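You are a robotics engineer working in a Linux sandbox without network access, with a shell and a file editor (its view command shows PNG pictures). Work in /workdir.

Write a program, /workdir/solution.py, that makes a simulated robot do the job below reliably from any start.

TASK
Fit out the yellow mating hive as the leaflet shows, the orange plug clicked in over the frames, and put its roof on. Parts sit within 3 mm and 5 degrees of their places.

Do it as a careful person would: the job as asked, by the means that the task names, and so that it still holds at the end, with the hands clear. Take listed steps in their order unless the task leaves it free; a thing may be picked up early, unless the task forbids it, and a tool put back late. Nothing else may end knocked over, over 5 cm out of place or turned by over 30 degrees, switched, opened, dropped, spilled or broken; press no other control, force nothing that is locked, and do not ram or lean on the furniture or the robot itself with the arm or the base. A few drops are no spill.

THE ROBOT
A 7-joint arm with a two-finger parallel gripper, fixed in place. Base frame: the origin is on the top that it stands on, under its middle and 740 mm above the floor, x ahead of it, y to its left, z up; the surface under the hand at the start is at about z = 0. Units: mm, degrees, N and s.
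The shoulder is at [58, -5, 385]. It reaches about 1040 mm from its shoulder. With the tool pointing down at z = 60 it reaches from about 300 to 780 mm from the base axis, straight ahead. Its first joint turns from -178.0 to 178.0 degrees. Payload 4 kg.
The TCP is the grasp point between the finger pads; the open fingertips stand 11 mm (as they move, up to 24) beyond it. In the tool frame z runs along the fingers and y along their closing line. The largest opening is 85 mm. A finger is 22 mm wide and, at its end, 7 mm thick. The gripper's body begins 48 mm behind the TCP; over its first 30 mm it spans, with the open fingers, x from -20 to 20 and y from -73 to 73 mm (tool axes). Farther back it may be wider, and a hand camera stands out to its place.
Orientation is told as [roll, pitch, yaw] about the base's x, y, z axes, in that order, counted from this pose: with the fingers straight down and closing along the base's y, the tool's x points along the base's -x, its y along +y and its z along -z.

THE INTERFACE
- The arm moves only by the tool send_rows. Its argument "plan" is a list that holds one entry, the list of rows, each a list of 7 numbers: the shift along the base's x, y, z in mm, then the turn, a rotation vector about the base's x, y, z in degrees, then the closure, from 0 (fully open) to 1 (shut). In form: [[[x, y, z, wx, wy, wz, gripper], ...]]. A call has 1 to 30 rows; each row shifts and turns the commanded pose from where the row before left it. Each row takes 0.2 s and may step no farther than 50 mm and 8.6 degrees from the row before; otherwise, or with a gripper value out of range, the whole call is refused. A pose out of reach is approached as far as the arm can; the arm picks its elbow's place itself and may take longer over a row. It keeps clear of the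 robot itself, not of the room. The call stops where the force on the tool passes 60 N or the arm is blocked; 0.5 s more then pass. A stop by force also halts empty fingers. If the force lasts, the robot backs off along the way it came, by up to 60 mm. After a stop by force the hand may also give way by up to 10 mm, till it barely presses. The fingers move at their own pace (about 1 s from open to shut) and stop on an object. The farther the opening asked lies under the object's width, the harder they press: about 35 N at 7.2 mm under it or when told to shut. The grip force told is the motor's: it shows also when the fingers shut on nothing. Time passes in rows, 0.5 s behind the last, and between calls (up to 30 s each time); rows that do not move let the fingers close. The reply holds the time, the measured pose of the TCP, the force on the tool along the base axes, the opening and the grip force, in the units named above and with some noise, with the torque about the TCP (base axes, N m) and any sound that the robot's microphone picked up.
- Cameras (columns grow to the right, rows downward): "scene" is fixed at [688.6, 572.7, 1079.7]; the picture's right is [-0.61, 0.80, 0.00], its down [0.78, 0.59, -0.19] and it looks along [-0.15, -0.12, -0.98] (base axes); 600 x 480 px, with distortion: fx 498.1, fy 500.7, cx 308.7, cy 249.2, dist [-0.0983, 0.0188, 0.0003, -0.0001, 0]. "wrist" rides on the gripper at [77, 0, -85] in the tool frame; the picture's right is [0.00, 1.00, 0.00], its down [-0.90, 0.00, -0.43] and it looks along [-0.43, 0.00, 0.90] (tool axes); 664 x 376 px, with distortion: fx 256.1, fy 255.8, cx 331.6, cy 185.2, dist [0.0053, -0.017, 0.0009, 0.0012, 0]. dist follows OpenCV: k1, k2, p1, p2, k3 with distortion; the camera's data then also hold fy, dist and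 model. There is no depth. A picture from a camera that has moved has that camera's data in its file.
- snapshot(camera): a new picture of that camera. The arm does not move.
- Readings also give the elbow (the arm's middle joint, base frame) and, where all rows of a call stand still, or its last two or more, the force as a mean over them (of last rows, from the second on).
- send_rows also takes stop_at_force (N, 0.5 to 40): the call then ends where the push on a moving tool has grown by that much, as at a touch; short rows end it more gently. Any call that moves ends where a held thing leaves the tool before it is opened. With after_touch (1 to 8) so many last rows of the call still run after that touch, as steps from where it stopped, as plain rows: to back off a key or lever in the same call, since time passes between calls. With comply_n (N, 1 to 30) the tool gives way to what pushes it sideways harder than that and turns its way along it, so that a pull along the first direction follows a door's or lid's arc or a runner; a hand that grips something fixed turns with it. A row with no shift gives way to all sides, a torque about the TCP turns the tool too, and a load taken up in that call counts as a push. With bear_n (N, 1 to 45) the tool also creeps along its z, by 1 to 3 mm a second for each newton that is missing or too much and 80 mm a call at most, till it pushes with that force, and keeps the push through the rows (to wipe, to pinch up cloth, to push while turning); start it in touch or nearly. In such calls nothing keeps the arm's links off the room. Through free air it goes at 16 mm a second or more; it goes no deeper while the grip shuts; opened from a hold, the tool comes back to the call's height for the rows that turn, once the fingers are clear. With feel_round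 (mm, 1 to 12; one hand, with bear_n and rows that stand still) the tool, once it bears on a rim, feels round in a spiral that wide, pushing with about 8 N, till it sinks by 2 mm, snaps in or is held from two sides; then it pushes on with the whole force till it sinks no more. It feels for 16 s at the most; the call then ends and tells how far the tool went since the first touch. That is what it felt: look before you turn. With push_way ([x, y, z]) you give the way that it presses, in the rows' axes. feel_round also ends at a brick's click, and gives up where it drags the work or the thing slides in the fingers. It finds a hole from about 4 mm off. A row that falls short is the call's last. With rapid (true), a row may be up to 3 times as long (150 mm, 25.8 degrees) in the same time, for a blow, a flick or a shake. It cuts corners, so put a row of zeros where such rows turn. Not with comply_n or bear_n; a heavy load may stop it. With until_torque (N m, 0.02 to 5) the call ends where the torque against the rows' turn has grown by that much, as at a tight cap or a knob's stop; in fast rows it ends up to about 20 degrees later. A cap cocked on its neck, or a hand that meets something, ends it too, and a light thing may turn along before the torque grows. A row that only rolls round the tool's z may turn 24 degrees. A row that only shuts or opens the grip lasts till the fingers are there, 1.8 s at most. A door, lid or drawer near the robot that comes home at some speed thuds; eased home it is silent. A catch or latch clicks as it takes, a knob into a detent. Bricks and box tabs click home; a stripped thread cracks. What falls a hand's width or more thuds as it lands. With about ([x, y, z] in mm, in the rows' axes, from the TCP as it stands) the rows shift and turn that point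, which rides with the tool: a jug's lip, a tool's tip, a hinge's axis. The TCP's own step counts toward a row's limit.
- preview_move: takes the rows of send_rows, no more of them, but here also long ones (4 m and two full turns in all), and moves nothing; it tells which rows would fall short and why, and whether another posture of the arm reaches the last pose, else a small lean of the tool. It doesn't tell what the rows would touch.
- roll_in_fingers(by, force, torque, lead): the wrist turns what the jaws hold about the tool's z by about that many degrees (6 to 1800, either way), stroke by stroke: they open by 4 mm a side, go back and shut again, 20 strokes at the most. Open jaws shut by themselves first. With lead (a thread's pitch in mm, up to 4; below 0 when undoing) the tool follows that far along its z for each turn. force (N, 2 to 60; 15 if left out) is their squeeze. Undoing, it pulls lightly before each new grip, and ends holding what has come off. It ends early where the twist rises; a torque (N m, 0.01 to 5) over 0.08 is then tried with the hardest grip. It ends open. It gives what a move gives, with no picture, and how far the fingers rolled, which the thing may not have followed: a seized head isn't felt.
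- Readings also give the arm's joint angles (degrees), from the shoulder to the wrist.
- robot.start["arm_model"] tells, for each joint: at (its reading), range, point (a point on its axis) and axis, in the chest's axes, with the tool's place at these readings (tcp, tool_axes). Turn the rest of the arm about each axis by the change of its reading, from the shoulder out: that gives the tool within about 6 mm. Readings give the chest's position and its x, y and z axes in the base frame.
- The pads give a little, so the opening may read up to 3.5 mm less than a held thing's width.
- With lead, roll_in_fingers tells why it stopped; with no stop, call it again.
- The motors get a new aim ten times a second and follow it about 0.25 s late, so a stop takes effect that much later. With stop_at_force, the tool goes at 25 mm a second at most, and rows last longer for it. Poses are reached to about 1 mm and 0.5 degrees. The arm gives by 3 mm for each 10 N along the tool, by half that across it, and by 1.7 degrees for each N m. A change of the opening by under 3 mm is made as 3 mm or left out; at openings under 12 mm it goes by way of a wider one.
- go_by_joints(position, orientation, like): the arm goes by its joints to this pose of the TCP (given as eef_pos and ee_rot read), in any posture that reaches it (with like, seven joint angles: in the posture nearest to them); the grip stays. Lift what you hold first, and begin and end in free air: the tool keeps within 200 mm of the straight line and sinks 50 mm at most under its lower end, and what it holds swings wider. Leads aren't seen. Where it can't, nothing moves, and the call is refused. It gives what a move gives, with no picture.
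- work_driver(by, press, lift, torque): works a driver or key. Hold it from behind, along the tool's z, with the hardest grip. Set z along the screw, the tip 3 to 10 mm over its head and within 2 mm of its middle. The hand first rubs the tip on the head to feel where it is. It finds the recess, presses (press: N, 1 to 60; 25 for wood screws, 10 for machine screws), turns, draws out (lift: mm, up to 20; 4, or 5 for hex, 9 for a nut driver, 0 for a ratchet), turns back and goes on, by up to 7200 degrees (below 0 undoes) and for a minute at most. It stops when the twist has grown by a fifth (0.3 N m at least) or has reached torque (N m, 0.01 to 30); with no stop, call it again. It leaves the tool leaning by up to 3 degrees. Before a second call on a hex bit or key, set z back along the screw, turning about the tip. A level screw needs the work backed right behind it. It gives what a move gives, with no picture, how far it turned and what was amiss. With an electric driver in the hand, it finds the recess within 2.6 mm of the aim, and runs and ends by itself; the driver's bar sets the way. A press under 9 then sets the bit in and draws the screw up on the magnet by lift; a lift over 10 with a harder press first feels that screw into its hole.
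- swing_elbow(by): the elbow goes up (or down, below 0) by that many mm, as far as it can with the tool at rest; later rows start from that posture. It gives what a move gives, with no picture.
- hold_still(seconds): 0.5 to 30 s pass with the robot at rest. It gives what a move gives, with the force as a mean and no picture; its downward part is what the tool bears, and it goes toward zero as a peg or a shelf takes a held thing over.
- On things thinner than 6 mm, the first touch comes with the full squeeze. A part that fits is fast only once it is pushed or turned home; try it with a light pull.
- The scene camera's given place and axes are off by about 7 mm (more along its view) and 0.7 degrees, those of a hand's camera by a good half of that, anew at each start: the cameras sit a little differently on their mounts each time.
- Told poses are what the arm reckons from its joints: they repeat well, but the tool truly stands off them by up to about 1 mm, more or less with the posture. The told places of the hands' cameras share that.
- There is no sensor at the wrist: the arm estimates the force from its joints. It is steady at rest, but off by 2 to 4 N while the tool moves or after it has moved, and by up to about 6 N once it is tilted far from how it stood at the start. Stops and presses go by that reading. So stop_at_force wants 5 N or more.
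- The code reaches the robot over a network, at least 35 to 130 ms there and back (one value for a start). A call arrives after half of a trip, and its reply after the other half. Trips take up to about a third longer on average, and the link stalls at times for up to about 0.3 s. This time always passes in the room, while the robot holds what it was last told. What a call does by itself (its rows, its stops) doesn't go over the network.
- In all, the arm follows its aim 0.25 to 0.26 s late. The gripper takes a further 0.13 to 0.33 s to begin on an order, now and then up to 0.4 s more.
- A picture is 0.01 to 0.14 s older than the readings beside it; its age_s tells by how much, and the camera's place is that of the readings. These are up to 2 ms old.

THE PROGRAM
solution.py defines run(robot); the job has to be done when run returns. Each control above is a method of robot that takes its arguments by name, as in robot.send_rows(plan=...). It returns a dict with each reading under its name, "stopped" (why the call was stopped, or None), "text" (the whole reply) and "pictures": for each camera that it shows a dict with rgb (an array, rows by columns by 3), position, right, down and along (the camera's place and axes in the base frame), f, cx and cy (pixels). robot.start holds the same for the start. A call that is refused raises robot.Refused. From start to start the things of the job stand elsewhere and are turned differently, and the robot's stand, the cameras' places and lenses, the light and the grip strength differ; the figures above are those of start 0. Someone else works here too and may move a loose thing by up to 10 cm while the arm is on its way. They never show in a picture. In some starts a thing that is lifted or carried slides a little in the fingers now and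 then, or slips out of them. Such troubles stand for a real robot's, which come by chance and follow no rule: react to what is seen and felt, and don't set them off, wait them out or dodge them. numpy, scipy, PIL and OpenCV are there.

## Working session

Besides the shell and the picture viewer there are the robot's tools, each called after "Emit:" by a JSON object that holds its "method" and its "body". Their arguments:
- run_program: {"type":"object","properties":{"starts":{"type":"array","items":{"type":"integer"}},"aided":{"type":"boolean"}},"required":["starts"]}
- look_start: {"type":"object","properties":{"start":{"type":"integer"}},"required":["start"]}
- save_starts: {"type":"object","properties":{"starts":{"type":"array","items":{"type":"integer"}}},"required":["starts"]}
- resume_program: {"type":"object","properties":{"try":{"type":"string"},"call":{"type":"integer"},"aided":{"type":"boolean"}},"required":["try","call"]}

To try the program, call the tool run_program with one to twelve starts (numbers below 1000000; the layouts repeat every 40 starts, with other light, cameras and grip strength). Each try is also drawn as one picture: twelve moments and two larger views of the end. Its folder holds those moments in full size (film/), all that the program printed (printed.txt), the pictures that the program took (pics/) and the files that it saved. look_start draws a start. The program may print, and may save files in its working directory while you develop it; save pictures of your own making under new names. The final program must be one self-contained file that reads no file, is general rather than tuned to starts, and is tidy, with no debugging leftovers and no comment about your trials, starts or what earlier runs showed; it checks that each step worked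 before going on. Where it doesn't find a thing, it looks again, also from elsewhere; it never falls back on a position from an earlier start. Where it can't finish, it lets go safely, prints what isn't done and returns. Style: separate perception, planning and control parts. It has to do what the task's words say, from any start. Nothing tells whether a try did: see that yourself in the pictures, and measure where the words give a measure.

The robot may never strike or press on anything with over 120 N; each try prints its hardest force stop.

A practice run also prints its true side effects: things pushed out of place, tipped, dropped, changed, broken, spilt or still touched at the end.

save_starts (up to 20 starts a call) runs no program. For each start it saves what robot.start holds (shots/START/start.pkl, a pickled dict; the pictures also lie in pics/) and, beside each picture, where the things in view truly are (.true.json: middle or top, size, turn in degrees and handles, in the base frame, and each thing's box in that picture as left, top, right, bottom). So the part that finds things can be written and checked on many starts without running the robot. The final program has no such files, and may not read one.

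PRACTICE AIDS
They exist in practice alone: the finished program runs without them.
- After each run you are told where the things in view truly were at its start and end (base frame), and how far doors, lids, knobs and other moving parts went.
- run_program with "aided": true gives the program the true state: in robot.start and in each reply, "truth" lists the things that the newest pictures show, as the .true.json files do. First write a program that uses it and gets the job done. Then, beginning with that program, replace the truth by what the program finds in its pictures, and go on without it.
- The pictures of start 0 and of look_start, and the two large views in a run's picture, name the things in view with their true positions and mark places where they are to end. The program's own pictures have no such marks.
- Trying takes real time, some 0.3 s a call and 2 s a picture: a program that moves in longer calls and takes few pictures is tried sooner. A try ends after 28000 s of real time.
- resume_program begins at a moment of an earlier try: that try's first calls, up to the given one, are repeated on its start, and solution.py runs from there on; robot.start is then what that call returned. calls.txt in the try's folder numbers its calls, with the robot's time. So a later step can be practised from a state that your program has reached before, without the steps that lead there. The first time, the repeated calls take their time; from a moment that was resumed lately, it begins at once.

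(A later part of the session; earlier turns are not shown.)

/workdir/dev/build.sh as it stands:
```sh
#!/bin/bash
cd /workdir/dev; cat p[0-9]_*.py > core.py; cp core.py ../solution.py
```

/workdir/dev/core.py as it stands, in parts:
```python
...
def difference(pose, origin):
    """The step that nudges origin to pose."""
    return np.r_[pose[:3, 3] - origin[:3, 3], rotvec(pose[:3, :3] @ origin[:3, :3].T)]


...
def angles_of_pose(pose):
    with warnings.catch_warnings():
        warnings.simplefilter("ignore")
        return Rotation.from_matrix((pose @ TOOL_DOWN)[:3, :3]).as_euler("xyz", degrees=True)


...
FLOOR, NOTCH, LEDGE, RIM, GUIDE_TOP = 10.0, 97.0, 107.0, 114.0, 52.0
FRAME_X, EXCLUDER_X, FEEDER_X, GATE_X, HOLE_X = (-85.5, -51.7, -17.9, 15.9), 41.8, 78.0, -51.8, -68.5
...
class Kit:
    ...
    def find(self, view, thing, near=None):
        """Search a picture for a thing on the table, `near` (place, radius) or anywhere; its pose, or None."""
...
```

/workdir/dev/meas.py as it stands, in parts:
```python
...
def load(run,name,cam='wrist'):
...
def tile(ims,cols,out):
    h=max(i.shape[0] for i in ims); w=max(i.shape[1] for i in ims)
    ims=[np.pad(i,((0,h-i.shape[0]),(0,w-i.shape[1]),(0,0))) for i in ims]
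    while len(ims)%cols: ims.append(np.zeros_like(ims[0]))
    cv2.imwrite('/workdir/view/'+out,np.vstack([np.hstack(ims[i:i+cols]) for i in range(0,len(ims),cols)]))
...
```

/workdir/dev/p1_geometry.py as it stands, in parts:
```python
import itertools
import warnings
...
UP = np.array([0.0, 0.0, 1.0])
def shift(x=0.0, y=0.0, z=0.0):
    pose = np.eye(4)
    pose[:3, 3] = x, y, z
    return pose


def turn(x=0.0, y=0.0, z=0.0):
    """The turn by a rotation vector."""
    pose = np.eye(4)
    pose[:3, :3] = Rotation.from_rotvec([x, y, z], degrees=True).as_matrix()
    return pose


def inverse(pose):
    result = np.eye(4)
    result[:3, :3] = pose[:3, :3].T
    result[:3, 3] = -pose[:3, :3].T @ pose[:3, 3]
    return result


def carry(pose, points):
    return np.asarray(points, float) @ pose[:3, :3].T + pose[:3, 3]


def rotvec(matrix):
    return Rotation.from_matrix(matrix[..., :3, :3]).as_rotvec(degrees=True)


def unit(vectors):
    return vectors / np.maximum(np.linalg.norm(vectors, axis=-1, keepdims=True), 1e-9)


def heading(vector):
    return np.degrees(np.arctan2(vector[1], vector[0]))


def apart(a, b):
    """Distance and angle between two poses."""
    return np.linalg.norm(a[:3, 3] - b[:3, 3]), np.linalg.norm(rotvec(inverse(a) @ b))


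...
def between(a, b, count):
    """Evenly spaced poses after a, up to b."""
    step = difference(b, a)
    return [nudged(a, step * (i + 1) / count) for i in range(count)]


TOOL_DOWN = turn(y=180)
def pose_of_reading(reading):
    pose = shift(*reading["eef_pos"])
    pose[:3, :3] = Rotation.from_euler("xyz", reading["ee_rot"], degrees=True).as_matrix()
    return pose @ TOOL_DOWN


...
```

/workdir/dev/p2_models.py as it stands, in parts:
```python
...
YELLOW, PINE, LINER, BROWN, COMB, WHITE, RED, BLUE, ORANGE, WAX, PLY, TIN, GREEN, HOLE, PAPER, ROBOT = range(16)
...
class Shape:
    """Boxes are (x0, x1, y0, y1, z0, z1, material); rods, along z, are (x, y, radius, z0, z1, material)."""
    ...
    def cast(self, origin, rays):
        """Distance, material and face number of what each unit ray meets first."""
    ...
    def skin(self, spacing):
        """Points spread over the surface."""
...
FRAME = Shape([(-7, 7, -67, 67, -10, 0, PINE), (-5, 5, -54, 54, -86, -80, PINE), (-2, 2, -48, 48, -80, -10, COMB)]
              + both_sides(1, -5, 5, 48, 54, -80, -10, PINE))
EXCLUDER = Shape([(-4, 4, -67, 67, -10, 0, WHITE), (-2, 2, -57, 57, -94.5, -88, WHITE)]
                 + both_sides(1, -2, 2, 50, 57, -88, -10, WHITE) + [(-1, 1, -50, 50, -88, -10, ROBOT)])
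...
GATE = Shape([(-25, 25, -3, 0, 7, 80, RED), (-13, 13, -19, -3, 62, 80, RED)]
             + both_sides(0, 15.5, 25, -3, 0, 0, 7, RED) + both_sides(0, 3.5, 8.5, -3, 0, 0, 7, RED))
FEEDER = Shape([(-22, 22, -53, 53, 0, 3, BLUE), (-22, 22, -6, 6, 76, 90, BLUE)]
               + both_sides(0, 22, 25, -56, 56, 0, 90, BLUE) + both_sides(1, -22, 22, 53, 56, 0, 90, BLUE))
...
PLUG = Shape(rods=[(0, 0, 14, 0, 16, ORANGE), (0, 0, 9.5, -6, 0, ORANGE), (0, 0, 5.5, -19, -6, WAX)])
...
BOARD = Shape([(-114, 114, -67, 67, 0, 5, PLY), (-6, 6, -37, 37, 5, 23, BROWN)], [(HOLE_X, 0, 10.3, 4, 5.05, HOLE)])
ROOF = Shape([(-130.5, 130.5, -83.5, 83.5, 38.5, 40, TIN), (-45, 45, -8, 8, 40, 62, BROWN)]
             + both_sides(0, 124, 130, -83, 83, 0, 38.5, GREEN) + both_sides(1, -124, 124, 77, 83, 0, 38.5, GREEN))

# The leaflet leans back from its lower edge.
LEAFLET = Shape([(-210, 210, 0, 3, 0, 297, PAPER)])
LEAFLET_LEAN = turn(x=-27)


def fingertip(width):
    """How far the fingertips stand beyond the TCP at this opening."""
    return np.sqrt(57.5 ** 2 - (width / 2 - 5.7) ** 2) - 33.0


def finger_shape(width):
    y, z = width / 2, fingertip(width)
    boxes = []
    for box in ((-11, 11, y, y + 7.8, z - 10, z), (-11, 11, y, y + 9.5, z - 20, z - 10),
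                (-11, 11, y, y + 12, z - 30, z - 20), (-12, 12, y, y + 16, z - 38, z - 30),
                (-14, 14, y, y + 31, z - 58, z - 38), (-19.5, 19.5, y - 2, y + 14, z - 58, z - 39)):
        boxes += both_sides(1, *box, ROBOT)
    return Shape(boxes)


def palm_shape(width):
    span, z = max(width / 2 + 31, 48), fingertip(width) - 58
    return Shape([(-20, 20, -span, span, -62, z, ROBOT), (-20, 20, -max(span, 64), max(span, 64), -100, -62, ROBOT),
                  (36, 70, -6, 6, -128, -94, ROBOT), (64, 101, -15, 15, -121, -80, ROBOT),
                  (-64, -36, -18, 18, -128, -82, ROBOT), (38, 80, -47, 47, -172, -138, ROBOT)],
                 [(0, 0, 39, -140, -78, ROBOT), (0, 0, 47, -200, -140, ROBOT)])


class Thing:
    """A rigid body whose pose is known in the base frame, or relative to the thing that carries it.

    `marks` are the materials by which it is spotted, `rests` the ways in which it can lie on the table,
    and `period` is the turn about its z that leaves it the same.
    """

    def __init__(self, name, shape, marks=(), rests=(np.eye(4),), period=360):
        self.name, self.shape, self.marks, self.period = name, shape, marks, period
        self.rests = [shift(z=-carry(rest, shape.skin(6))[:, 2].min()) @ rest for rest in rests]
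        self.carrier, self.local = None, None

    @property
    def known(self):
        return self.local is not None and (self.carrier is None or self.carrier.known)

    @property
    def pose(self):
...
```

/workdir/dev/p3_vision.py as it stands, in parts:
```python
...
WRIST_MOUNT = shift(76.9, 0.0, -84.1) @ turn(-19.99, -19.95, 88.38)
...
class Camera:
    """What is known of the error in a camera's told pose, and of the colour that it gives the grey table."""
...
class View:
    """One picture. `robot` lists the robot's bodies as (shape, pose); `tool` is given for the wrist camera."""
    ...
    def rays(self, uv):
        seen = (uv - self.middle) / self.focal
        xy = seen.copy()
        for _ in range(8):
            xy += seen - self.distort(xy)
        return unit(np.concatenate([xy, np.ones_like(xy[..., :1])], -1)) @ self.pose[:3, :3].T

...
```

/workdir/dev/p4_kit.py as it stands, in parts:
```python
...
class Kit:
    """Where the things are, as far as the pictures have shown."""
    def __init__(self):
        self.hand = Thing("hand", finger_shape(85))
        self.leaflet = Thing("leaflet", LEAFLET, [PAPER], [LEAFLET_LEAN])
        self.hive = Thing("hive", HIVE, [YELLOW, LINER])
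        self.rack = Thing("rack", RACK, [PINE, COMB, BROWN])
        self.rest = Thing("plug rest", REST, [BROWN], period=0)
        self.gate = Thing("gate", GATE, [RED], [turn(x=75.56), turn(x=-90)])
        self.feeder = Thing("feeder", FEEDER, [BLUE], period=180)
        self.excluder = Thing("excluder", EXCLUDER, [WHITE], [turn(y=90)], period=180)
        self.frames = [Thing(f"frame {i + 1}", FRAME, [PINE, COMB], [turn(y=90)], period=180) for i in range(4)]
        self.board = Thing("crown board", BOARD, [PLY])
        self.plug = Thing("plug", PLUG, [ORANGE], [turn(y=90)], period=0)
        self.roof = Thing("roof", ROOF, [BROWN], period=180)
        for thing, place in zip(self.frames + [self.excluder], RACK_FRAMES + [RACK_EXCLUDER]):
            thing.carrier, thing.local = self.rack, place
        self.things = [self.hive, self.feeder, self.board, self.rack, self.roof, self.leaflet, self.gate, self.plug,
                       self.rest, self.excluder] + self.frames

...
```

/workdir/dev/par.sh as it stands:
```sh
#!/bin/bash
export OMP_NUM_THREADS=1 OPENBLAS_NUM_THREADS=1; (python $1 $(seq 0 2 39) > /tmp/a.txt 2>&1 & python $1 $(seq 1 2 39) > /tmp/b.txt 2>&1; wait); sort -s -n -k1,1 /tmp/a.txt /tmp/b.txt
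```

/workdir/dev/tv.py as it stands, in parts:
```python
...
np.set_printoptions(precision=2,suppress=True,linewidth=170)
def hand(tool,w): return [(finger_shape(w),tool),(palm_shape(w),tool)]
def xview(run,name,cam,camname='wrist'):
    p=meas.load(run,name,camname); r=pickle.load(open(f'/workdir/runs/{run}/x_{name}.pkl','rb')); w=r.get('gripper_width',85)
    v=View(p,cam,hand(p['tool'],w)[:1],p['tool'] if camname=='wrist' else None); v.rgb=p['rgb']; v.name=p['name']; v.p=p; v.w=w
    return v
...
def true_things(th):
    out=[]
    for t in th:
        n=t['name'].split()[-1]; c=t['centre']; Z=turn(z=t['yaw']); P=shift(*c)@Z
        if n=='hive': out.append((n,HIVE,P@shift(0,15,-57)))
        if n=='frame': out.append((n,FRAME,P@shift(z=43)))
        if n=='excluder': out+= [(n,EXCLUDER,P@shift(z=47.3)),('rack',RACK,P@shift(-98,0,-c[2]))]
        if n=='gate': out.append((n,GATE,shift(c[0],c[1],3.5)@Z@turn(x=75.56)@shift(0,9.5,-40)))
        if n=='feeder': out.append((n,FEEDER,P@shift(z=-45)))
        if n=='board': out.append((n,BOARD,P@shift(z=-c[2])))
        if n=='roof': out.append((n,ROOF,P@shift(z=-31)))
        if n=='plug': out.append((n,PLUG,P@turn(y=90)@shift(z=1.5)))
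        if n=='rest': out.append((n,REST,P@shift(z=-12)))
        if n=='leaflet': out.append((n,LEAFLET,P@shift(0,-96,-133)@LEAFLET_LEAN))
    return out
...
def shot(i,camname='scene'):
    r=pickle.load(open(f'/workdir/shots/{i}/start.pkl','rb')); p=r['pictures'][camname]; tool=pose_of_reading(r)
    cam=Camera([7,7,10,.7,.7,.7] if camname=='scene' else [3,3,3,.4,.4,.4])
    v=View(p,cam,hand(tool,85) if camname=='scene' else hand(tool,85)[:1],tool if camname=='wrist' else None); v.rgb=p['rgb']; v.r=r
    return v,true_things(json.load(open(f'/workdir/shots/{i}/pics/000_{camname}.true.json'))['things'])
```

```bash
cd /workdir/dev; python - <<'E'
s=open('p2_models.py').read()
s=s.replace('''# The leaflet leans back from its lower edge.
LEAFLET = Shape([(-210, 210, 0, 3, 0, 297, PAPER)])
LEAFLET_LEAN = turn(x=-27)
''','''# The leaflet leans back from its foot.
LEAFLET = Shape([(-210, 210, 0, 3, 10, 307, PAPER), (-200, 200, 1, 3, 0, 10, ROBOT)])
LEAFLET_LEAN = turn(x=-31.3)

# The robot's own plate, column and pole, in the base frame.
STAND = Shape([(-95, 127, -145, 218, 0, 103, ROBOT)], [(60, 0, 50, 103, 430, ROBOT), (-60, 165, 30, 103, 1200, ROBOT)])
''')
s=s.replace("def finger_shape(width):","@functools.lru_cache(None)\ndef finger_shape(width):").replace("def palm_shape(width):","@functools.lru_cache(None)\ndef palm_shape(width):")
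s=s.replace('''    and `period` is the turn about its z that leaves it the same.
    """

    def __init__(self, name, shape, marks=(), rests=(np.eye(4),), period=360):
        self.name, self.shape, self.marks, self.period = name, shape, marks, period
''','''    `period` is the turn about its z that leaves it the same, and `handles` tell where it can be pinched.
    """

    def __init__(self, name, shape, marks=(), rests=(np.eye(4),), period=360, handles=()):
        self.name, self.shape, self.marks, self.period, self.handles = name, shape, marks, period, handles
''')
s=s.replace('''class Thing:''','''def handle(point, closing, width, slides=(0,), tilts=range(-70, 71, 5)):
    """A place to pinch along a thing's "x" or "y". The hand may slide across it, and tilt from straight down."""
    return shift(*point) @ turn(z=90 * (closing == "x")) @ TOOL_DOWN, width, slides, tilts


class Thing:''')
open('p2_models.py','w').write(s)
s=open('p1_geometry.py').read()
s=s.replace("import itertools","import functools\nimport itertools")
open('p1_geometry.py','w').write(s)
s=open('tv.py').read()
s=s.replace("P@shift(0,-96,-133)@LEAFLET_LEAN","P@shift(0,-103,-133)@LEAFLET_LEAN").replace("return [(finger_shape(w),tool),(palm_shape(w),tool)]","return [(finger_shape(round(w)),tool),(palm_shape(round(w)),tool)]")
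open('tv.py','w').write(s)
s=open('p4_kit.py').read()
a=s.index("        self.gate = "); b=s.index("        for thing, place in zip")
s=s[:a]+'''        self.gate = Thing("gate", GATE, [RED], [turn(x=75.56), turn(x=-90)], handles=[
            handle((0, -1.5, 76), "x", 50, tilts=range(-60, 61, 5)), handle((0, -1.5, 55), "x", 50, tilts=range(-110, 111, 10)),
            handle((0, -12, 72), "x", 26, tilts=range(-90, 91, 10))])
        self.feeder = Thing("feeder", FEEDER, [BLUE], period=180, handles=[handle((0, 0, 83), "y", 12, tilts=range(-30, 31, 5))])
        self.excluder = Thing("excluder", EXCLUDER, [WHITE], [turn(y=90)], 180, [handle((0, 0, -5), "x", 8, (0, -25, 25))])
        self.frames = [Thing(f"frame {i + 1}", FRAME, [PINE, COMB], [turn(y=90)], 180, [handle((0, 0, -5), "x", 14, (0, -25, 25))])
                       for i in range(4)]
        self.board = Thing("crown board", BOARD, [PLY], handles=[handle((0, 0, 16), "x", 12, (0, -22, 22)), handle((0, 0, 16), "y", 74)])
        self.plug = Thing("plug", PLUG, [ORANGE], [turn(y=90)], 0, [handle((0, 0, 9), "y", 28, tilts=range(-110, 111, 5))])
        self.roof = Thing("roof", ROOF, [BROWN], period=180, handles=[handle((0, 0, 53), "y", 16, (0, -18, 18, -34, 34))])
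'''+s[b:]
open('p4_kit.py','w').write(s)
E
cat > p5_planning.py <<'E'

# =============================================================================
# Planning: the arm's kinematics, clearances, routes and grips
# =============================================================================

class Kinematics:
    """The arm as a chain of turning joints, stored for the upright posture in which all joints read zero."""

    def __init__(self, model, chest):
        self.low, self.high = np.array(model["range"], float).T
        self.points, self.axes = np.array(model["point"]) + chest, unit(np.array(model["axis"], float))
        self.tool = shift(*(np.array(model["tcp"]) + chest))
        self.tool[:3, :3] = Rotation.from_matrix(np.transpose(model["tool_axes"])).as_matrix()
        self.tool, self.points, self.axes = (a[0] for a in self.forward(-np.array([model["at"]])))
        self.shoulder = np.r_[self.points[0, :2], self.points[1, 2]]
        self.upper, self.fore, self.hand = np.diff([self.shoulder[2], self.points[3, 2], self.points[5, 2], self.tool[2, 3]])
        self.reach = self.upper + self.fore - 7

    def forward(self, postures):
        """Tool poses, and the points and axes of the joints, for an array of postures."""
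        angle = np.radians(postures)[:, :, None, None]
        frame, points, axes = np.tile(np.eye(4), (len(postures), 1, 1)), [], []
        for i, (point, axis) in enumerate(zip(self.points, self.axes)):
            points.append(frame[:, :3, :3] @ point + frame[:, :3, 3])
            axes.append(frame[:, :3, :3] @ axis)
            cross = np.cross(np.eye(3), axis)
            frame[:, :3, :3] = frame[:, :3, :3] @ (np.eye(3) + np.sin(angle[:, i]) * cross + (1 - np.cos(angle[:, i])) * cross @ cross)
            frame[:, :3, 3] = points[-1] - frame[:, :3, :3] @ point
        return frame @ self.tool, np.stack(points, 1), np.stack(axes, 1)

    def approach(self, postures, pose, rounds):
        """The postures after least joint motion towards a tool pose, and whether they got there."""
        for _ in range(rounds):
            tool, points, axes = self.forward(postures)
            jacobian = np.concatenate([np.cross(axes, tool[:, None, :3, 3] - points) / 300, axes], 2)
            twist = np.cross(tool[:, :3, :3], pose[:3, :3], axisa=1, axisb=0).sum(1) / 2
            error = np.hstack([(pose[:3, 3] - tool[:, :3, 3]) / 300, twist])[..., None]
            step = jacobian @ np.linalg.solve(jacobian.transpose(0, 2, 1) @ jacobian + 1e-4 * np.eye(6), error)
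            postures = postures + np.degrees(step[..., 0])
        return postures, np.linalg.norm(error, axis=(1, 2)) < 0.01

    def wrist(self, pose):
        return pose[:3, 3] - self.hand * pose[:3, 2] - self.shoulder

    def slack(self, pose):
        """How far the wrist is inside the shell in which it works well."""
        wrist = self.wrist(pose)
        return min(self.reach - np.linalg.norm(wrist), np.linalg.norm(wrist) - 260, np.hypot(*wrist[:2]) - 150)

    def postures(self, pose):
        """Postures with the elbow more or less up that reach a tool pose."""
        if self.slack(pose) < 0:
            return np.zeros((0, 7))
        wrist = self.wrist(pose)
        span, way = np.linalg.norm(wrist), unit(wrist)
        up, swing = unit(UP - way[2] * way), np.radians(np.arange(-60, 61, 15))[:, None]
        cosine = (self.upper ** 2 + span ** 2 - self.fore ** 2) / (2 * self.upper * span)
        upper = cosine * way + np.sqrt(1 - cosine ** 2) * (np.cos(swing) * up + np.sin(swing) * np.cross(way, up))
        fore = (wrist - self.upper * upper) / self.fore
        hinge = unit(np.cross(upper, fore))
        upper_axes, fore_axes = (np.stack([np.cross(hinge, link), hinge, link], 2) for link in (upper, fore))
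        with warnings.catch_warnings():
            warnings.simplefilter("ignore")
            first = Rotation.from_matrix(upper_axes).as_euler("ZYZ", degrees=True) * (1, 1, -1)
            bend = fore_axes.transpose(0, 2, 1) @ pose[:3, :3] @ self.tool[:3, :3].T
            last = Rotation.from_matrix(bend).as_euler("ZYZ", degrees=True) * (-1, 1, -1)
        elbow = np.degrees(np.arccos(np.sum(upper * fore, 1)))[:, None]
        postures = np.vstack([np.hstack([first, elbow, c]) for c in (last, last * (1, -1, 1) + (180, 0, 180))])
        postures, reached = self.approach(postures, pose, 4)
        postures = (postures + 180) % 360 - 180
        return postures[reached & (self.margin(postures) > 0)]

    def margin(self, postures):
        """Degrees to spare before a joint comes too near its limit."""
        return np.minimum(postures - self.low, self.high - postures).min(-1) - 5

    def follow(self, postures, poses):
        """How postures change along a path of tool poses, as (paths, sound); the arm moves its joints least."""
        paths, sound = [postures], np.ones(len(postures), bool)
        for pose in poses:
            postures, reached = self.approach(postures, pose, 3)
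            allowed = np.minimum(self.margin(paths[0]) - 0.5, 0)
            sound &= reached & (self.margin(postures) > allowed) & (np.abs(postures - paths[-1]).max(1) < 25)
            paths.append(postures)
            if not sound.any():
                break
        return np.stack(paths, 1), sound

    def strain(self, paths):
        """A cost for paths of postures that come near limits or swing the elbow far aside."""
        return (np.maximum(25 - self.margin(paths), 0) ** 2 / 150 + (paths[..., 2] / 60) ** 2).max(-1)

    def links(self, postures):
        """Points along the middle of the arm, from the upper arm to the hand."""
        tool, points, _ = self.forward(postures)
        knots = [(points[:, 1] + points[:, 3]) / 2, points[:, 3], points[:, 5], tool[:, :3, 3] - 190 * tool[:, :3, 2]]
        return np.vstack([a + (b - a) * part for a, b in zip(knots, knots[1:]) for part in np.linspace(0, 1, 7)])

    def bodies(self, posture):
        """The links as rods."""
        tool, points, _ = (a[0] for a in self.forward(np.array([posture])))
        knots, result = [points[1], points[3], points[5], tool[:3, 3] - 150 * tool[:3, 2]], []
        for a, b in zip(knots, knots[1:]):
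            way = unit(b - a)
            pose = shift(*a) @ turn(*unit(np.cross(UP, way)) * np.degrees(np.arccos(way[2])))
            result.append((Shape(rods=[(0, 0, 52, -45, np.linalg.norm(b - a) + 20, ROBOT)]), pose))
        return result


def clearance(points, bodies, enough):
    """The least distance from the points to the table and the bodies, counted up to `enough`."""
    least = min(points[:, 2].min(), enough)
    low, high = points.min(0), points.max(0)
    for shape, pose in bodies:
        centre = carry(pose, shape.centre)
        if np.linalg.norm(centre - np.clip(centre, low, high)) < shape.radius + least:
            local = carry(inverse(pose), points)
            local = local[np.all(np.abs(local - shape.centre) < shape.half + max(least, 0), axis=1)]
            if len(local):
                least = min(least, shape.distance(local).min())
    return least


def hand_clearance(tool, opening, bodies, enough=8.0):
    """The clearance of the hand; the palm, which is known less well, needs 4 mm more than the fingers."""
    fingers = clearance(carry(tool, finger_shape(round(opening)).skin(4)), bodies, enough)
    if fingers < 0:
        return fingers
    return min(fingers, clearance(carry(tool, palm_shape(round(opening)).skin(12)), bodies, enough + 4) - 4)


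def raised(pose, height):
    return shift(z=height) @ pose


def line(a, b, stride=40.0):
    """Poses on the straight way from a to b, no farther apart than a row may go."""
    distance, angle = apart(a, b)
    return between(a, b, int(max(distance / stride, angle / (stride / 5.5))) + 1)


def through(poses, stride=40.0):
    return [pose for a, b in zip(poses, poses[1:]) for pose in line(a, b, stride)]


class Router:
    """Finds ways for the hand, and for what it holds, among the things."""

    def __init__(self, kinematics, bodies, opening, load=None):
        self.arm, self.bodies = kinematics, bodies + [(STAND, np.eye(4))]
        parts = [finger_shape(round(opening)).skin(12), palm_shape(round(opening)).skin(25)]
        self.points = np.vstack(parts + ([] if load is None else [carry(load[1], load[0].skin(15))]))

    def free(self, poses, enough=25.0):
        return min(clearance(carry(pose, self.points), self.bodies, enough) for pose in poses)

    def arm_free(self, path):
        return clearance(self.arm.links(path), self.bodies[:-1], 70.0) > 62

    def aloft(self, pose, level):
        """The pose raised till hand and load are above a level, and drawn back within easy reach."""
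        lift = max(level - carry(pose, self.points)[:, 2].min(), 0)
        wrist = self.arm.wrist(raised(pose, lift))
        radius = np.hypot(*wrist[:2])
        limit = np.sqrt(max(min(self.arm.reach, np.linalg.norm(self.arm.wrist(pose)) + 25) ** 2 - wrist[2] ** 2, 9e4))
        return shift(*(wrist[:2] * (min(radius, limit) / radius - 1)), lift) @ pose

    def sweep(self, a, b, extra_turn):
        """Poses from a to b with the wrist circling the shoulder, and the hand turning about the vertical."""
        x, y, z, w = Rotation.from_matrix(b[:3, :3] @ a[:3, :3].T).as_quat()
        spin = (np.degrees(2 * np.arctan2(z, w)) + 180) % 360 - 180
        spin -= 360 * np.sign(spin) * extra_turn
        lean = rotvec(turn(z=-spin) @ b @ inverse(a))
        start, end = (np.array([np.hypot(*self.arm.wrist(pose)[:2]), heading(self.arm.wrist(pose)), pose[2, 3]]) for pose in (a, b))
        way = end - start
        angle = np.hypot(spin, np.linalg.norm(lean))
        count = int(max((np.hypot(way[0], way[2]) + 10 * abs(way[1]) + 3 * np.linalg.norm(lean)) / 42, angle / 7.5)) + 1
        poses = [a]
        for part in np.arange(1, count + 1) / count:
            radius, bearing, height = start + way * part
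            pose = turn(z=spin * part) @ turn(*lean * part) @ a
            pose[:3, 3] = self.arm.shoulder + carry(turn(z=bearing), (radius, 0, 0)) + self.arm.hand * pose[:3, 2]
            pose[2, 3] = height
            poses.append(pose)
        return through(poses, 47.0)

    def ways(self, start, end):
        """Free ways between two poses, the shortest first; each is a list of legs."""
        ends = [self.free([start]), self.free([end])]
        for level, extra_turn in itertools.product((0, 165, 220, 310), (0, 1)):
            a, b = self.aloft(start, level), self.aloft(end, level)
            legs = [line(start, a), self.sweep(a, b, extra_turn), line(b, end)]
            if self.free(legs[1]) > (20 if apart(a, b)[0] > 100 else min(20, min(ends) - 2)) \
                    and all(self.free(leg) > min(15, room - 2) for leg, room in zip(legs[::2], ends)):
                yield [leg for leg in legs if len(leg) > 1 or apart(*([start, a] if leg is legs[0] else [b, end]))[0] > 0.1 or leg is legs[1]]

    def route(self, postures, start, end, onward=()):
        """The best (strain, legs, first posture) by which one of the postures gets to `end` and on from there."""
        options = []
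        for legs in itertools.islice(self.ways(start, end), 6):
            poses = sum(legs, []) + through([end, *onward])
            paths, sound = self.arm.follow(postures, poses)
            for path in sorted(paths[sound], key=self.arm.strain)[:3]:
                if self.arm_free(path):
                    options.append((self.arm.strain(path) + len(poses) / 40, legs, path[0]))
                    break
            if options and options[-1][0] < 2.5:
                break
        return min(options, key=lambda option: option[0], default=None)

    def hub(self, pose):
        """A pose high over the bench, near the given one, at which the arm may change its posture."""
        pose = self.aloft(pose, 340)
        wrist = self.arm.wrist(pose)
        radius = np.hypot(*wrist[:2])
        return shift(*(wrist[:2] * (np.clip(radius, 330, 520) / radius - 1))) @ pose


class Grip:
    """A way to hold a thing: the tool's pose in the thing's frame, and how poor the hold is."""

    PAD = np.stack(np.meshgrid(np.arange(-10, 11, 2.0), [0.0], -np.arange(1, 36, 2.0)), -1).reshape(-1, 3)

    def __init__(self, shape, tip, width):
        self.width, self.tool = width, tip @ shift(z=-fingertip(width))
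        inner, outer = (carry(tip, self.PAD + (0, width / 2 + offset, 0)) for offset in (-0.5, 1.0))
        self.contact = inner[(shape.distance(inner) < 0) & (shape.distance(outer) > 0)]
        self.cost = 7 / np.sqrt(len(self.contact)) if len(self.contact) > 3 else np.inf

    def lever(self, shape, pose):
        """The horizontal distance of the thing's middle from the pinch, across the closing line."""
        arm = pose[:3, :3] @ (shape.centre - self.contact.mean(0))
        return abs(np.cross(arm, UP) @ (pose @ self.tool)[:3, 1])


def grips_of(thing):
    """All grips in which the hand does not touch the thing but with its pads."""
    if not hasattr(thing, "grips"):
        thing.grips = []
        for frame, width, slides, tilts in thing.handles:
            for slide, tilt, side, bite in itertools.product(slides, tilts, (0, 180), (12, 8, 5, 2, -1, -4)):
                grip = Grip(thing.shape, frame @ shift(x=slide) @ turn(y=tilt) @ turn(z=side) @ shift(z=bite), width)
                aside = shift(z=1000)
                if grip.cost < 4 and hand_clearance(aside @ grip.tool, width + 4, [(thing.shape, aside)], 2.0) > 1.2:
                    thing.grips.append(grip)
    return thing.grips
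E
./build.sh; cat > t9.py <<'E'
from tv import *
k=Kit()
for t in (k.gate,k.feeder,k.excluder,k.frames[0],k.board,k.plug,k.roof):
    t0=time.time(); g=grips_of(t); print(t.name,len(g),np.percentile([a.cost for a in g],[0,50,100]),round(time.time()-t0,1))
r=pickle.load(open('../shots/0/start.pkl','rb')); K=Kinematics(r['arm_model'],np.array(r['chest position'])); P=pose_of_reading(r)
print(K.upper,K.fore,K.hand,K.shoulder); t0=time.time(); q=K.postures(P); print(time.time()-t0); print(q,r['joint angles'])
E
python t9.py
```

```text
gate 486 [0.9  1.94 3.5 ] 0.4
feeder 156 [0.75 0.9  2.11] 0.1
excluder 758 [0.82 1.04 3.13] 0.5
frame 1 758 [0.82 1.04 3.13] 0.5
crown board 738 [0.74 1.12 2.86] 0.7
plug 486 [1.22 1.43 3.5 ] 0.2
roof 1020 [0.65 0.9  1.49] 1.1
420.7899915205447 314.4176415098335 309.50020090292446 [ 60.2   0.1 384.8]
0.0019960403442382812
[[  51.64   45.21   87.96   83.76  -45.3    92.87 -147.51]
 [  48.99   36.86   73.41   83.67  -35.26   85.21 -156.09]
 [  41.67   29.58   54.93   83.42  -24.28   79.42 -165.9 ]
 [ -11.3    26.35  -30.16   81.24   13.33   75.86  160.5 ]
 [ -23.52   32.59  -53.65   80.76   26.22   79.57  149.6 ]
 [ -29.41   40.18  -70.97   80.54   37.79   85.23  140.08]
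 [ -31.37   48.22  -84.8    80.47   48.1    92.45  131.93]
 [  51.66   45.25   87.95   83.65  134.66  -92.92   32.38]
 [  49.02   36.9    73.4    83.58  144.71  -85.25   23.81]
 [  41.74   29.61   54.92   83.35  155.7   -79.45   14.01]
 [  27.92   24.59   30.49   82.85  167.43  -75.86    3.34]
 [ -11.23   26.32  -30.18   81.27 -166.68  -75.85  -19.59]
 [ -23.48   32.54  -53.67   80.82 -153.81  -79.54  -30.48]
 [ -29.4    40.12  -71.     80.62 -142.25  -85.2   -40.01]
 [ -31.37   48.17  -84.84   80.57 -131.95  -92.41  -48.17]] [-24.3, 33.3, -55.5, 80.6, 27.4, 80.1, 148.6]
```

```bash
cd /workdir/dev; cat >> p5_planning.py <<'E'


HOVER = 70.0
Place = collections.namedtuple("Place", "pose entry cost", defaults=[0.0])
Plan = collections.namedtuple("Plan", "cost grip place opening release")


class Planner:
    """Chooses how to take a thing so that it can be brought to one of several places."""

    def __init__(self, kinematics, kit):
        self.arm, self.kit = kinematics, kit

    def room(self, tool, width, margins, bodies):
        """The best (cost, opening) with which the hand can come straight down to a tool pose, or leave it."""
        best = np.inf, None
        for margin in margins:
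            opening = min(width + 2 * margin, 85)
            least = min(hand_clearance(tool, opening, bodies), hand_clearance(tool, width, bodies))
            for height in (12, 30, HOVER):
                least = least if least < 0.8 else min(least, hand_clearance(raised(tool, height), opening, bodies))
            if least >= 0.8 and 2 / least + 1.5 / margin < best[0]:
                best = 2 / least + 1.5 / margin, opening
            if least > 5:
                break
        return best

    def ease(self, tool, height):
        """A cost for how near the limits of reach a vertical stroke above a tool pose lies."""
        slack = min(self.arm.slack(tool), self.arm.slack(raised(tool, height)))
        if slack < 0 or tool[2, 2] > -0.3:
            return np.inf
        return 6 / (slack + 6) + 0.8 * (1 + tool[2, 2])

    def stroke(self, tool, height, router):
        """The postures in which the arm can go down to a tool pose from above, and up again."""
        top = raised(tool, height)
        paths, sound = self.arm.follow(self.arm.postures(top), through([top, tool, top]))
        return np.array([path[0] for path in paths[sound] if router.arm_free(path)]).reshape(-1, 7)

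    def plan(self, thing, pose, places, lift, quick=False):
        """The best plan to bring a thing from a pose to one of the places, or None. It is first lifted by `lift`."""
        bodies = self.kit.bodies(thing) + [(STAND, np.eye(4))]
        options = []
        for number, grip in enumerate(grips_of(thing)):
            taking = self.ease(pose @ grip.tool, max(lift, HOVER))
            for place in places if taking < np.inf else ():
                cost = grip.cost + taking + self.ease(place.pose @ grip.tool, place.entry) + place.cost
                if cost < np.inf:
                    options.append((cost + grip.lever(thing.shape, place.pose) / 15, number, grip, place))
        rooms, plans = {}, []
        for cost, number, grip, place in sorted(options, key=lambda option: option[0]):
            if plans and (quick or cost + 1.0 > min(plans)[0] or len(plans) > 12):
                break
            if number not in rooms:
                rooms[number] = self.room(pose @ grip.tool, grip.width, (9, 6, 4, 2.5), bodies)
            if rooms[number][1] is None:
                continue
            leaving, release = self.room(place.pose @ grip.tool, grip.width, (6, 4, 2.5), bodies)
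            cost += rooms[number][0] + leaving
            if cost < min(plans, default=[np.inf])[0]:
                cost += self.carrying(thing, grip, pose, lift, place, bodies[:-1], quick)
                if cost < np.inf:
                    plans.append((cost, len(plans), Plan(cost, grip, place, rooms[number][1], release)))
        return min(plans, default=[None])[-1]

    def carrying(self, thing, grip, pose, lift, place, bodies, quick):
        """A cost for the arm's postures from the pick to the place."""
        router = Router(self.arm, bodies, grip.width, (thing.shape, inverse(grip.tool)))
        pick, put = pose @ grip.tool, place.pose @ grip.tool
        postures = self.stroke(pick, max(lift, HOVER), router)
        if not len(postures) or not len(self.stroke(put, place.entry, router)):
            return np.inf
        route = None if quick else router.route(postures, raised(pick, max(lift, HOVER)), raised(put, place.entry), [put])
        return 3.0 if route is None else min(route[0] / 3, 3.0)
E
sed -i 's/^import functools/import collections\nimport functools/' p1_geometry.py; ./build.sh
cat >> tv.py <<'E'
def true_kit(i):
    r=pickle.load(open(f'/workdir/shots/{i}/start.pkl','rb')); K=Kinematics(r['arm_model'],np.array(r['chest position']))
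    th={}
    for c in ('wrist','scene'):
        for n,s,P in true_things(json.load(open(f'/workdir/shots/{i}/pics/000_{c}.true.json'))['things']): th[n]=P
    k=Kit()
    if 'leaflet' not in th:
        v,_=shot(i); k.hive.pose=th['hive']; th['leaflet']=k.find(v,k.leaflet,(k.hive.centre[:2],520))
    for t in k.things[:9]:
        n=t.name.split()[-1]
        if n in th: t.pose=th[n]
    if k.plug.known:
        P=k.plug.pose; k.plug.pose=P
    return k,K,r
def places(k,t,j=0):
    H=k.hive.pose
    if t is k.gate: return [Place(H@shift(GATE_X,-74.35,GUIDE_TOP-d)@turn(x=np.degrees(.8/d)),d+12,12/d) for d in (22,17,13,10,7)]
    if t is k.plug: return [Place(H@shift(HOLE_X,0,LEDGE+5)@turn(z=a),30) for a in range(0,360,30)]
    loc,e={k.feeder:(shift(FEEDER_X,0,FLOOR),116),k.excluder:(shift(EXCLUDER_X,0,LEDGE),114),k.board:(shift(z=LEDGE),25),k.roof:(shift(z=98),45)}.get(t,(shift(FRAME_X[j],0,LEDGE),105))
    return [Place(H@loc@turn(z=a),e) for a in range(0,360,t.period)]
E
cat > t10.py <<'E'
from tv import *
for i in map(int,sys.argv[1:]):
    k,K,r=true_kit(i); pl=Planner(K,k); out=f'{i:2d}'; t0=time.time()
    for t in [k.gate,k.feeder,k.excluder]+k.frames[::-1]+[k.board,k.plug,k.roof]:
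        j=k.frames.index(t) if t in k.frames else 0
        P=places(k,t,j)
        if t.known:
            p=pl.plan(t,t.pose,P,35 if t.carrier else 15)
            out+=f' |{t.name[:2]} '+('NONE   ' if p is None else f'{p.cost:3.1f} {np.degrees(np.arccos(-(p.place.pose@p.grip.tool)[2,2])):3.0f}')
            if t is k.gate and p: out+=f' d{p.place.entry-12}'
        t.carrier=None; t.pose=P[0].pose if t is not k.gate else k.hive.pose@shift(GATE_X,-74.7,FLOOR)
    print(out,f'{time.time()-t0:.0f}s',flush=True)
E
./par.sh t10.py
```

```text
 0 |ga NONE    |fe 2.0  10 |ex 3.2   0 |fr 2.9   5 |fr 2.3   5 |fr 2.3   5 |fr 3.4   5 |cr 2.7  20 |pl 5.1  45 |ro 6.0  60 27s
/workdir/dev/t10.py:9: RuntimeWarning: invalid value encountered in arccos
  out+=f' |{t.name[:2]} '+('NONE   ' if p is None else f'{p.cost:3.1f} {np.degrees(np.arccos(-(p.place.pose@p.grip.tool)[2,2])):3.0f}')
/workdir/dev/t10.py:9: RuntimeWarning: invalid value encountered in arccos
  out+=f' |{t.name[:2]} '+('NONE   ' if p is None else f'{p.cost:3.1f} {np.degrees(np.arccos(-(p.place.pose@p.grip.tool)[2,2])):3.0f}')
/workdir/dev/t10.py:9: RuntimeWarning: invalid value encountered in arccos
  out+=f' |{t.name[:2]} '+('NONE   ' if p is None else f'{p.cost:3.1f} {np.degrees(np.arccos(-(p.place.pose@p.grip.tool)[2,2])):3.0f}')
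/workdir/dev/t10.py:9: RuntimeWarning: invalid value encountered in arccos
  out+=f' |{t.name[:2]} '+('NONE   ' if p is None else f'{p.cost:3.1f} {np.degrees(np.arccos(-(p.place.pose@p.grip.tool)[2,2])):3.0f}')
/workdir/dev/t10.py:9: RuntimeWarning: invalid value encountered in arccos
  out+=f' |{t.name[:2]} '+('NONE   ' if p is None else f'{p.cost:3.1f} {np.degrees(np.arccos(-(p.place.pose@p.grip.tool)[2,2])):3.0f}')
/workdir/dev/t10.py:9: RuntimeWarning: invalid value encountered in arccos
  out+=f' |{t.name[:2]} '+('NONE   ' if p is None else f'{p.cost:3.1f} {np.degrees(np.arccos(-(p.place.pose@p.grip.tool)[2,2])):3.0f}')
/workdir/dev/t10.py:9: RuntimeWarning: invalid value encountered in arccos
  out+=f' |{t.name[:2]} '+('NONE   ' if p is None else f'{p.cost:3.1f} {np.degrees(np.arccos(-(p.place.pose@p.grip.tool)[2,2])):3.0f}')
/workdir/dev/t10.py:9: RuntimeWarning: invalid value encountered in arccos
  out+=f' |{t.name[:2]} '+('NONE   ' if p is None else f'{p.cost:3.1f} {np.degrees(np.arccos(-(p.place.pose@p.grip.tool)[2,2])):3.0f}')
/workdir/dev/t10.py:9: RuntimeWarning: invalid value encountered in arccos
  out+=f' |{t.name[:2]} '+('NONE   ' if p is None else f'{p.cost:3.1f} {np.degrees(np.arccos(-(p.place.pose@p.grip.tool)[2,2])):3.0f}')
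/workdir/dev/t10.py:9: RuntimeWarning: invalid value encountered in arccos
  out+=f' |{t.name[:2]} '+('NONE   ' if p is None else f'{p.cost:3.1f} {np.degrees(np.arccos(-(p.place.pose@p.grip.tool)[2,2])):3.0f}')
/workdir/dev/t10.py:9: RuntimeWarning: invalid value encountered in arccos
  out+=f' |{t.name[:2]} '+('NONE   ' if p is None else f'{p.cost:3.1f} {np.degrees(np.arccos(-(p.place.pose@p.grip.tool)[2,2])):3.0f}')
 1 |ga 6.7  28 d7 |fe 1.9   5 |ex 3.1   0 |fr 2.9   5 |fr 2.3   5 |fr 2.3   5 |fr 3.4   5 |cr 2.8  30 |pl NONE    |ro 3.4  50 28s
 2 |ga 7.8  48 d7 |fe 2.1   5 |ex 3.1 nan |fr 2.9  10 |fr 2.3  10 |fr 2.4  10 |fr 3.9  15 |cr NONE    |pl 5.4  45 |ro 6.8  50 30s
 3 |ga 6.6  43 d7 |fe 2.1  10 |ex 3.1   0 |fr 2.9   5 |fr 2.3   0 |fr 2.3   5 |fr 3.3   5 |cr 2.4  15 |pl 4.9  40 |ro 2.4  25 34s
 4 |ga 7.0  43 d7 |fe 1.9   5 |ex 3.1   0 |fr 2.9   5 |fr 2.3   5 |fr 2.3  10 |fr 3.4   5 |cr 2.5  20 |pl NONE    |ro 2.9  45 22s
 5 |ga 7.9  28 d7 |fe 2.0   5 |ex 3.1   0 |fr 2.9   5 |fr 2.3   5 |fr 2.3   5 |fr 3.4   5 |cr 2.8  25 |pl 6.1  40 |ro 3.8  55 34s
 6 |ga NONE    |fe 2.0   5 |ex 3.1   0 |fr 2.9   5 |fr 2.3   5 |fr 2.3   5 |fr 3.4   5 |cr 2.4  20 |pl 4.7  40 |ro 6.6  55 26s
 7 |ga 7.0  28 d7 |fe 2.1   5 |ex 3.1   0 |fr 2.9   5 |fr 2.3   5 |fr 2.4   5 |fr 3.4   5 |cr 2.6  20 |pl 4.8  30 |ro 2.7  35 31s
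 8 |ga 7.2  28 d7 |fe 2.1  15 |ex 3.4   0 |fr 2.9  10 |fr 2.3   5 |fr 2.3   5 |fr 3.3   5 |cr 2.9  35 |pl 4.7  30 |ro NONE    27s
 9 |ga 7.2  43 d7 |fe 2.2  15 |ex 3.1   0 |fr 2.9   5 |fr 2.3   5 |fr 2.3   5 |fr 3.3   5 |cr 2.4  20 |pl NONE    |ro 2.8  45 31s
10 |ga 7.0  28 d7 |fe 2.1  10 |ex 3.1   0 |fr 2.9   5 |fr 2.3   5 |fr 2.2   5 |fr 3.3   5 |cr 2.3  15 |pl NONE    |ro 3.5  50 29s
11 |ga 8.0  28 d7 |fe 2.2  15 |ex 3.1   0 |fr 2.9   5 |fr 2.3   0 |fr 2.3   0 |fr 3.3   5 |cr 2.5  15 |pl NONE    |ro 2.7  35 29s
12 |ga 6.7  43 d7 |fe 2.0   5 |ex 3.1   0 |fr 2.9   5 |fr 2.3   5 |fr 2.3   5 |fr 3.3   5 |cr 2.2  10 |pl NONE    |ro 3.5  50 25s
13 |ga NONE    |fe 1.9   5 |ex 3.1   0 |fr 2.9   5 |fr 2.3   5 |fr 2.3   0 |fr 3.4   5 |cr 2.4  20 |pl NONE    |ro 2.7  30 24s
14 |ga NONE    |fe 2.1  20 |ex 3.1   0 |fr 2.9   5 |fr 2.3   5 |fr 2.3   5 |fr 3.3   5 |cr 2.6  20 |pl NONE    |ro 2.6  35 24s
15 |ga NONE    |fe 2.0   5 |ex 3.1 nan |fr 2.9   5 |fr 2.3   5 |fr 2.3  10 |fr 3.5   5 |cr NONE    |pl NONE    |ro NONE    19s
16 |ga 6.9  28 d7 |fe 2.0   5 |ex 3.0 nan |fr 2.9   5 |fr 2.3   5 |fr 2.3   5 |fr 3.5   5 |cr 2.4  20 |pl 5.9  30 |ro 4.0  55 33s
17 |ga NONE    |fe 1.9   5 |ex 3.1   0 |fr 3.0   0 |fr 2.6  10 |fr NONE    |fr NONE    |cr 2.7  30 |pl 4.7  35 |ro 3.7  50 19s
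18 |ga 7.4  48 d7 |fe 2.1  20 |ex 3.7   5 |fr 3.0  10 |fr 2.4   5 |fr 2.4   5 |fr 3.4   5 |cr NONE    |pl NONE    |ro 6.8  50 25s
19 |ga NONE    |fe 2.0   5 |ex 3.1 nan |fr 2.9 nan |fr 2.3   5 |fr 2.2 nan |fr 3.3   5 |cr 4.1  25 |pl 5.5  50 |ro 2.5  30 27s
20 |ga 6.7  43 d7 |fe 2.7  15 |ex 3.0   0 |fr 2.9   5 |fr 2.3   0 |fr 2.3   5 |fr 3.4   5 |cr 3.3  25 |pl NONE    |ro 2.8  40 33s
21 |ga 6.6  28 d7 |fe 2.0  10 |ex 3.1 nan |fr 2.9   5 |fr 2.3   5 |fr 2.3   5 |fr 3.3   5 |cr 2.7  25 |pl 5.5  50 |ro 2.8  45 33s
22 |ga NONE    |fe 2.2  10 |ex 3.1   0 |fr 2.9   5 |fr 2.3   5 |fr 2.3   5 |fr 3.4   5 |cr 2.6  20 |pl 4.9  30 |ro 2.9  45 28s
23 |ga 8.3  28 d7 |fe 1.9   5 |ex 3.1   0 |fr 2.9   5 |fr 2.4   5 |fr 2.4   5 |fr 3.5   5 |cr 2.7  20 |pl NONE    |ro 4.2  55 24s
24 |ga 7.0  43 d7 |fe 2.0  10 |ex 3.0   0 |fr 2.9   0 |fr 2.3   0 |fr 2.3   5 |fr 3.3   5 |cr 2.1   5 |pl 4.7  30 |ro 2.1  20 36s
25 |ga 7.4  48 d7 |fe 2.4  20 |ex 3.2   0 |fr 3.0   5 |fr 2.4   5 |fr 2.4   5 |fr 3.4   5 |cr NONE    |pl 5.8  50 |ro 6.9  60 26s
26 |ga 6.8  43 d7 |fe 2.2  15 |ex 3.1 nan |fr 3.0  10 |fr 2.4  10 |fr 2.6  20 |fr 5.2  30 |cr 2.5  20 |pl 5.5  40 |ro NONE    34s
27 |ga 6.9  43 d7 |fe 1.9   5 |ex 3.1 nan |fr 2.9   5 |fr 2.3   5 |fr 2.3   5 |fr 3.5   5 |cr 2.8  30 |pl NONE    |ro 2.7  40 26s
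28 |fe 2.1  10 |ex 3.0   0 |fr 2.9   5 |fr 2.3   5 |fr 2.3   5 |fr 3.3   5 |cr 2.0   0 |pl 5.7  50 |ro 2.2  25 30s
29 |ga 7.2  43 d7 |fe 2.0   5 |ex 3.1   0 |fr 2.9   5 |fr 2.3   5 |fr 2.3   0 |fr 3.3   5 |cr NONE    |pl NONE    |ro 6.7  60 27s
30 |ga 7.1  48 d7 |fe 1.9   5 |ex 3.1 nan |fr 2.9   5 |fr 2.4  10 |fr 2.4  10 |fr 4.0  15 |cr NONE    |pl NONE    |ro NONE    27s
31 |ga NONE    |fe 1.9   5 |ex 3.0   0 |fr 2.9   5 |fr 2.3   0 |fr 2.3   5 |fr 3.4   5 |cr 2.6  30 |pl 5.0  45 |ro 2.7  40 29s
32 |ga NONE    |fe 1.9   5 |ex 3.0   0 |fr 2.9   5 |fr 2.3   5 |fr 2.3   5 |fr 3.4   5 |cr 2.5  15 |pl 5.6  40 |ro 2.6  35 30s
33 |ga 7.0  48 d7 |fe 2.2  25 |ex 3.1   0 |fr 2.9   5 |fr 2.3   5 |fr 2.3   5 |fr 3.3   5 |cr 3.0  35 |pl NONE    |ro 3.3  40 31s
34 |ga 7.1  43 d7 |fe 1.9   5 |ex 3.0   0 |fr 2.9   0 |fr 2.3   0 |fr 2.3   5 |fr 3.4   5 |cr 2.5  20 |pl NONE    |ro 2.7  40 27s
35 |ga NONE    |fe 2.0  10 |ex 3.2   0 |fr 3.0   5 |fr 2.3   5 |fr 2.3   5 |fr 3.4   5 |cr NONE    |pl NONE    |ro NONE    23s
36 |ga 7.4  18 d7 |fe 2.0   5 |ex 3.1   0 |fr 2.9   5 |fr 2.3   5 |fr 2.3   5 |fr 3.4   5 |cr 2.6  20 |pl NONE    |ro 3.8  50 27s
37 |ga 7.3  28 d7 |fe 2.1  15 |ex 3.7   5 |fr 3.0   5 |fr 2.3   5 |fr 2.3   5 |fr 3.3   5 |cr 2.5  25 |pl 4.9  30 |ro 3.1  45 31s
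38 |ga 8.8  13 d7 |fe 2.0   5 |ex 3.2   0 |fr 3.0  10 |fr 2.4  10 |fr 2.4  10 |fr 4.0  15 |cr 2.2  15 |pl 5.0  45 |ro 4.3  50 26s
39 |ga NONE    |fe 2.0   5 |ex 3.1 nan |fr 2.9   5 |fr 2.3   5 |fr 2.4  10 |fr 4.0  15 |cr 2.6  25 |pl 5.3  45 |ro 3.9  55 24s
```

```bash
cd /workdir/dev; cat > p6_control.py <<'E'


# =============================================================================
# Control: moving the arm, working the fingers, taking pictures
# =============================================================================

class Trouble(Exception):
    """A step has not gone as planned."""


class Control:
    """The robot, commanded by poses. Every move starts from the measured pose, so errors do not add up."""

    def __init__(self, robot):
        self.robot, self.reading = robot, robot.start
        self.arm = Kinematics(robot.start["arm_model"], np.array(robot.start["chest position"]))
        self.cameras = {"wrist": Camera([3, 3, 3, 0.4, 0.4, 0.4]), "scene": Camera([8, 8, 12, 0.7, 0.7, 0.7])}
        self.closure = float(np.clip(1 - self.opening / 85, 0, 1))

    @property
    def pose(self):
        return pose_of_reading(self.reading)

    @property
    def posture(self):
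        return np.array(self.reading["joint angles"], float)

    @property
    def opening(self):
        return self.reading["gripper_width"]

    def send(self, steps, **options):
        rows = [[float(value) for value in step] + [self.closure] for step in steps]
        self.reading = self.robot.send_rows(plan=[rows], **options)
        return self.reading["stopped"]

    def feel(self, poses, **options):
        """Move through the poses; why the move was stopped, or None."""
        poses = through([self.pose] + list(poses), 47.0)
        for first in range(0, len(poses), 29):
            path = through([self.pose] + poses[first:first + 29], 47.2)[:30]
            stop = self.send([difference(b, a) for a, b in zip([self.pose] + path, path)], **options)
            if stop:
                return stop
        return None

    def move(self, poses):
        stop = self.feel(poses)
        if stop or apart(self.pose, poses[-1])[0] > 12:
            raise Trouble(f"the arm did not get through ({stop})")

    def settle(self, pose, stride=20.0):
        """Move straight to a pose, and correct what is missing."""
        self.move(line(self.pose, pose, stride))
        for _ in range(2):
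            if np.greater(apart(self.pose, pose), (0.3, 0.15)).any():
                self.move([pose])

    def swing(self, pose, posture):
        """Go by the joints to a pose in free air."""
        try:
            self.reading = self.robot.go_by_joints(position=pose[:3, 3].tolist(), like=posture.tolist(),
                                                   orientation=angles_of_pose(pose).tolist())
        except self.robot.Refused as refusal:
            raise Trouble(f"the arm cannot change its posture ({refusal})")

    def set_opening(self, opening):
        self.closure = float(np.clip(1 - opening / 85, 0, 1))
        self.send([np.zeros(6)])

    def look(self, name):
        self.send([np.zeros(6)])
        return self.view(name, self.robot.snapshot(camera=name)["pictures"][name])

    def view(self, name, picture):
        tool, opening = self.pose, round(min(self.opening, 85))
        if name == "wrist":
            axes = np.c_[picture["right"], picture["down"], picture["along"]]
            tool[:3, :3] = Rotation.from_matrix(axes @ WRIST_MOUNT[:3, :3].T).as_matrix()
            return View(picture, self.cameras[name], [(finger_shape(opening), tool), (knuckle_shape(opening), tool)], tool)
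        robot = [(finger_shape(opening), tool), (palm_shape(opening), tool), (STAND, np.eye(4))]
        return View(picture, self.cameras[name], robot + self.arm.bodies(self.posture))
E
python - <<'E'
s=open('p2_models.py').read()
a=s.index("@functools.lru_cache(None)\ndef palm_shape"); b=s.index("def handle(")
s=s[:a]+'''@functools.lru_cache(None)
def knuckle_shape(width):
    span, z = max(width / 2 + 31, 48), fingertip(width) - 58
    return Shape([(-20, 20, -span, span, -62, z, ROBOT), (-20, 20, -max(span, 64), max(span, 64), -100, -62, ROBOT)])


@functools.lru_cache(None)
def palm_shape(width):
    fittings = [(36, 70, -6, 6, -128, -94, ROBOT), (64, 101, -15, 15, -121, -80, ROBOT),
                (-64, -36, -18, 18, -128, -82, ROBOT), (38, 80, -47, 47, -172, -138, ROBOT)]
    return Shape(knuckle_shape(width).boxes + fittings, [(0, 0, 39, -140, -78, ROBOT), (0, 0, 47, -200, -140, ROBOT)])


'''+s[b:]
open('p2_models.py','w').write(s)
E
./build.sh; cat > t11.py <<'E'
from tv import *
cam=Camera([3,3,3,.4,.4,.4]); cam.error=pickle.load(open('s1.pkl','rb'))[1]
ims=[]
for n in ('g0','g4','g6','g8','closed'):
    v=xview(B,n,cam); w=round(min(v.w,85)); T=v.p['tool']
    uv=np.stack(np.meshgrid(np.arange(664.),np.arange(376.)),-1).reshape(-1,2)
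    d,m,f,b=v.cast([(finger_shape(w),T),(knuckle_shape(w),T)],v.rays(uv)); b=b.reshape(376,664)
    im=np.clip(v.rgb[:,:,::-1]*1.7,0,255).astype(np.uint8)
    for k,c in ((0,(0,255,255)),(1,(255,0,255))):
        cs,_=cv2.findContours((b==k).astype(np.uint8),cv2.RETR_LIST,cv2.CHAIN_APPROX_NONE); cv2.drawContours(im,cs,-1,c,1)
    ims.append(im); print(w)
meas.tile(ims,3,'a.png')
E
python t11.py
```

```text
85
51
34
17
0
```

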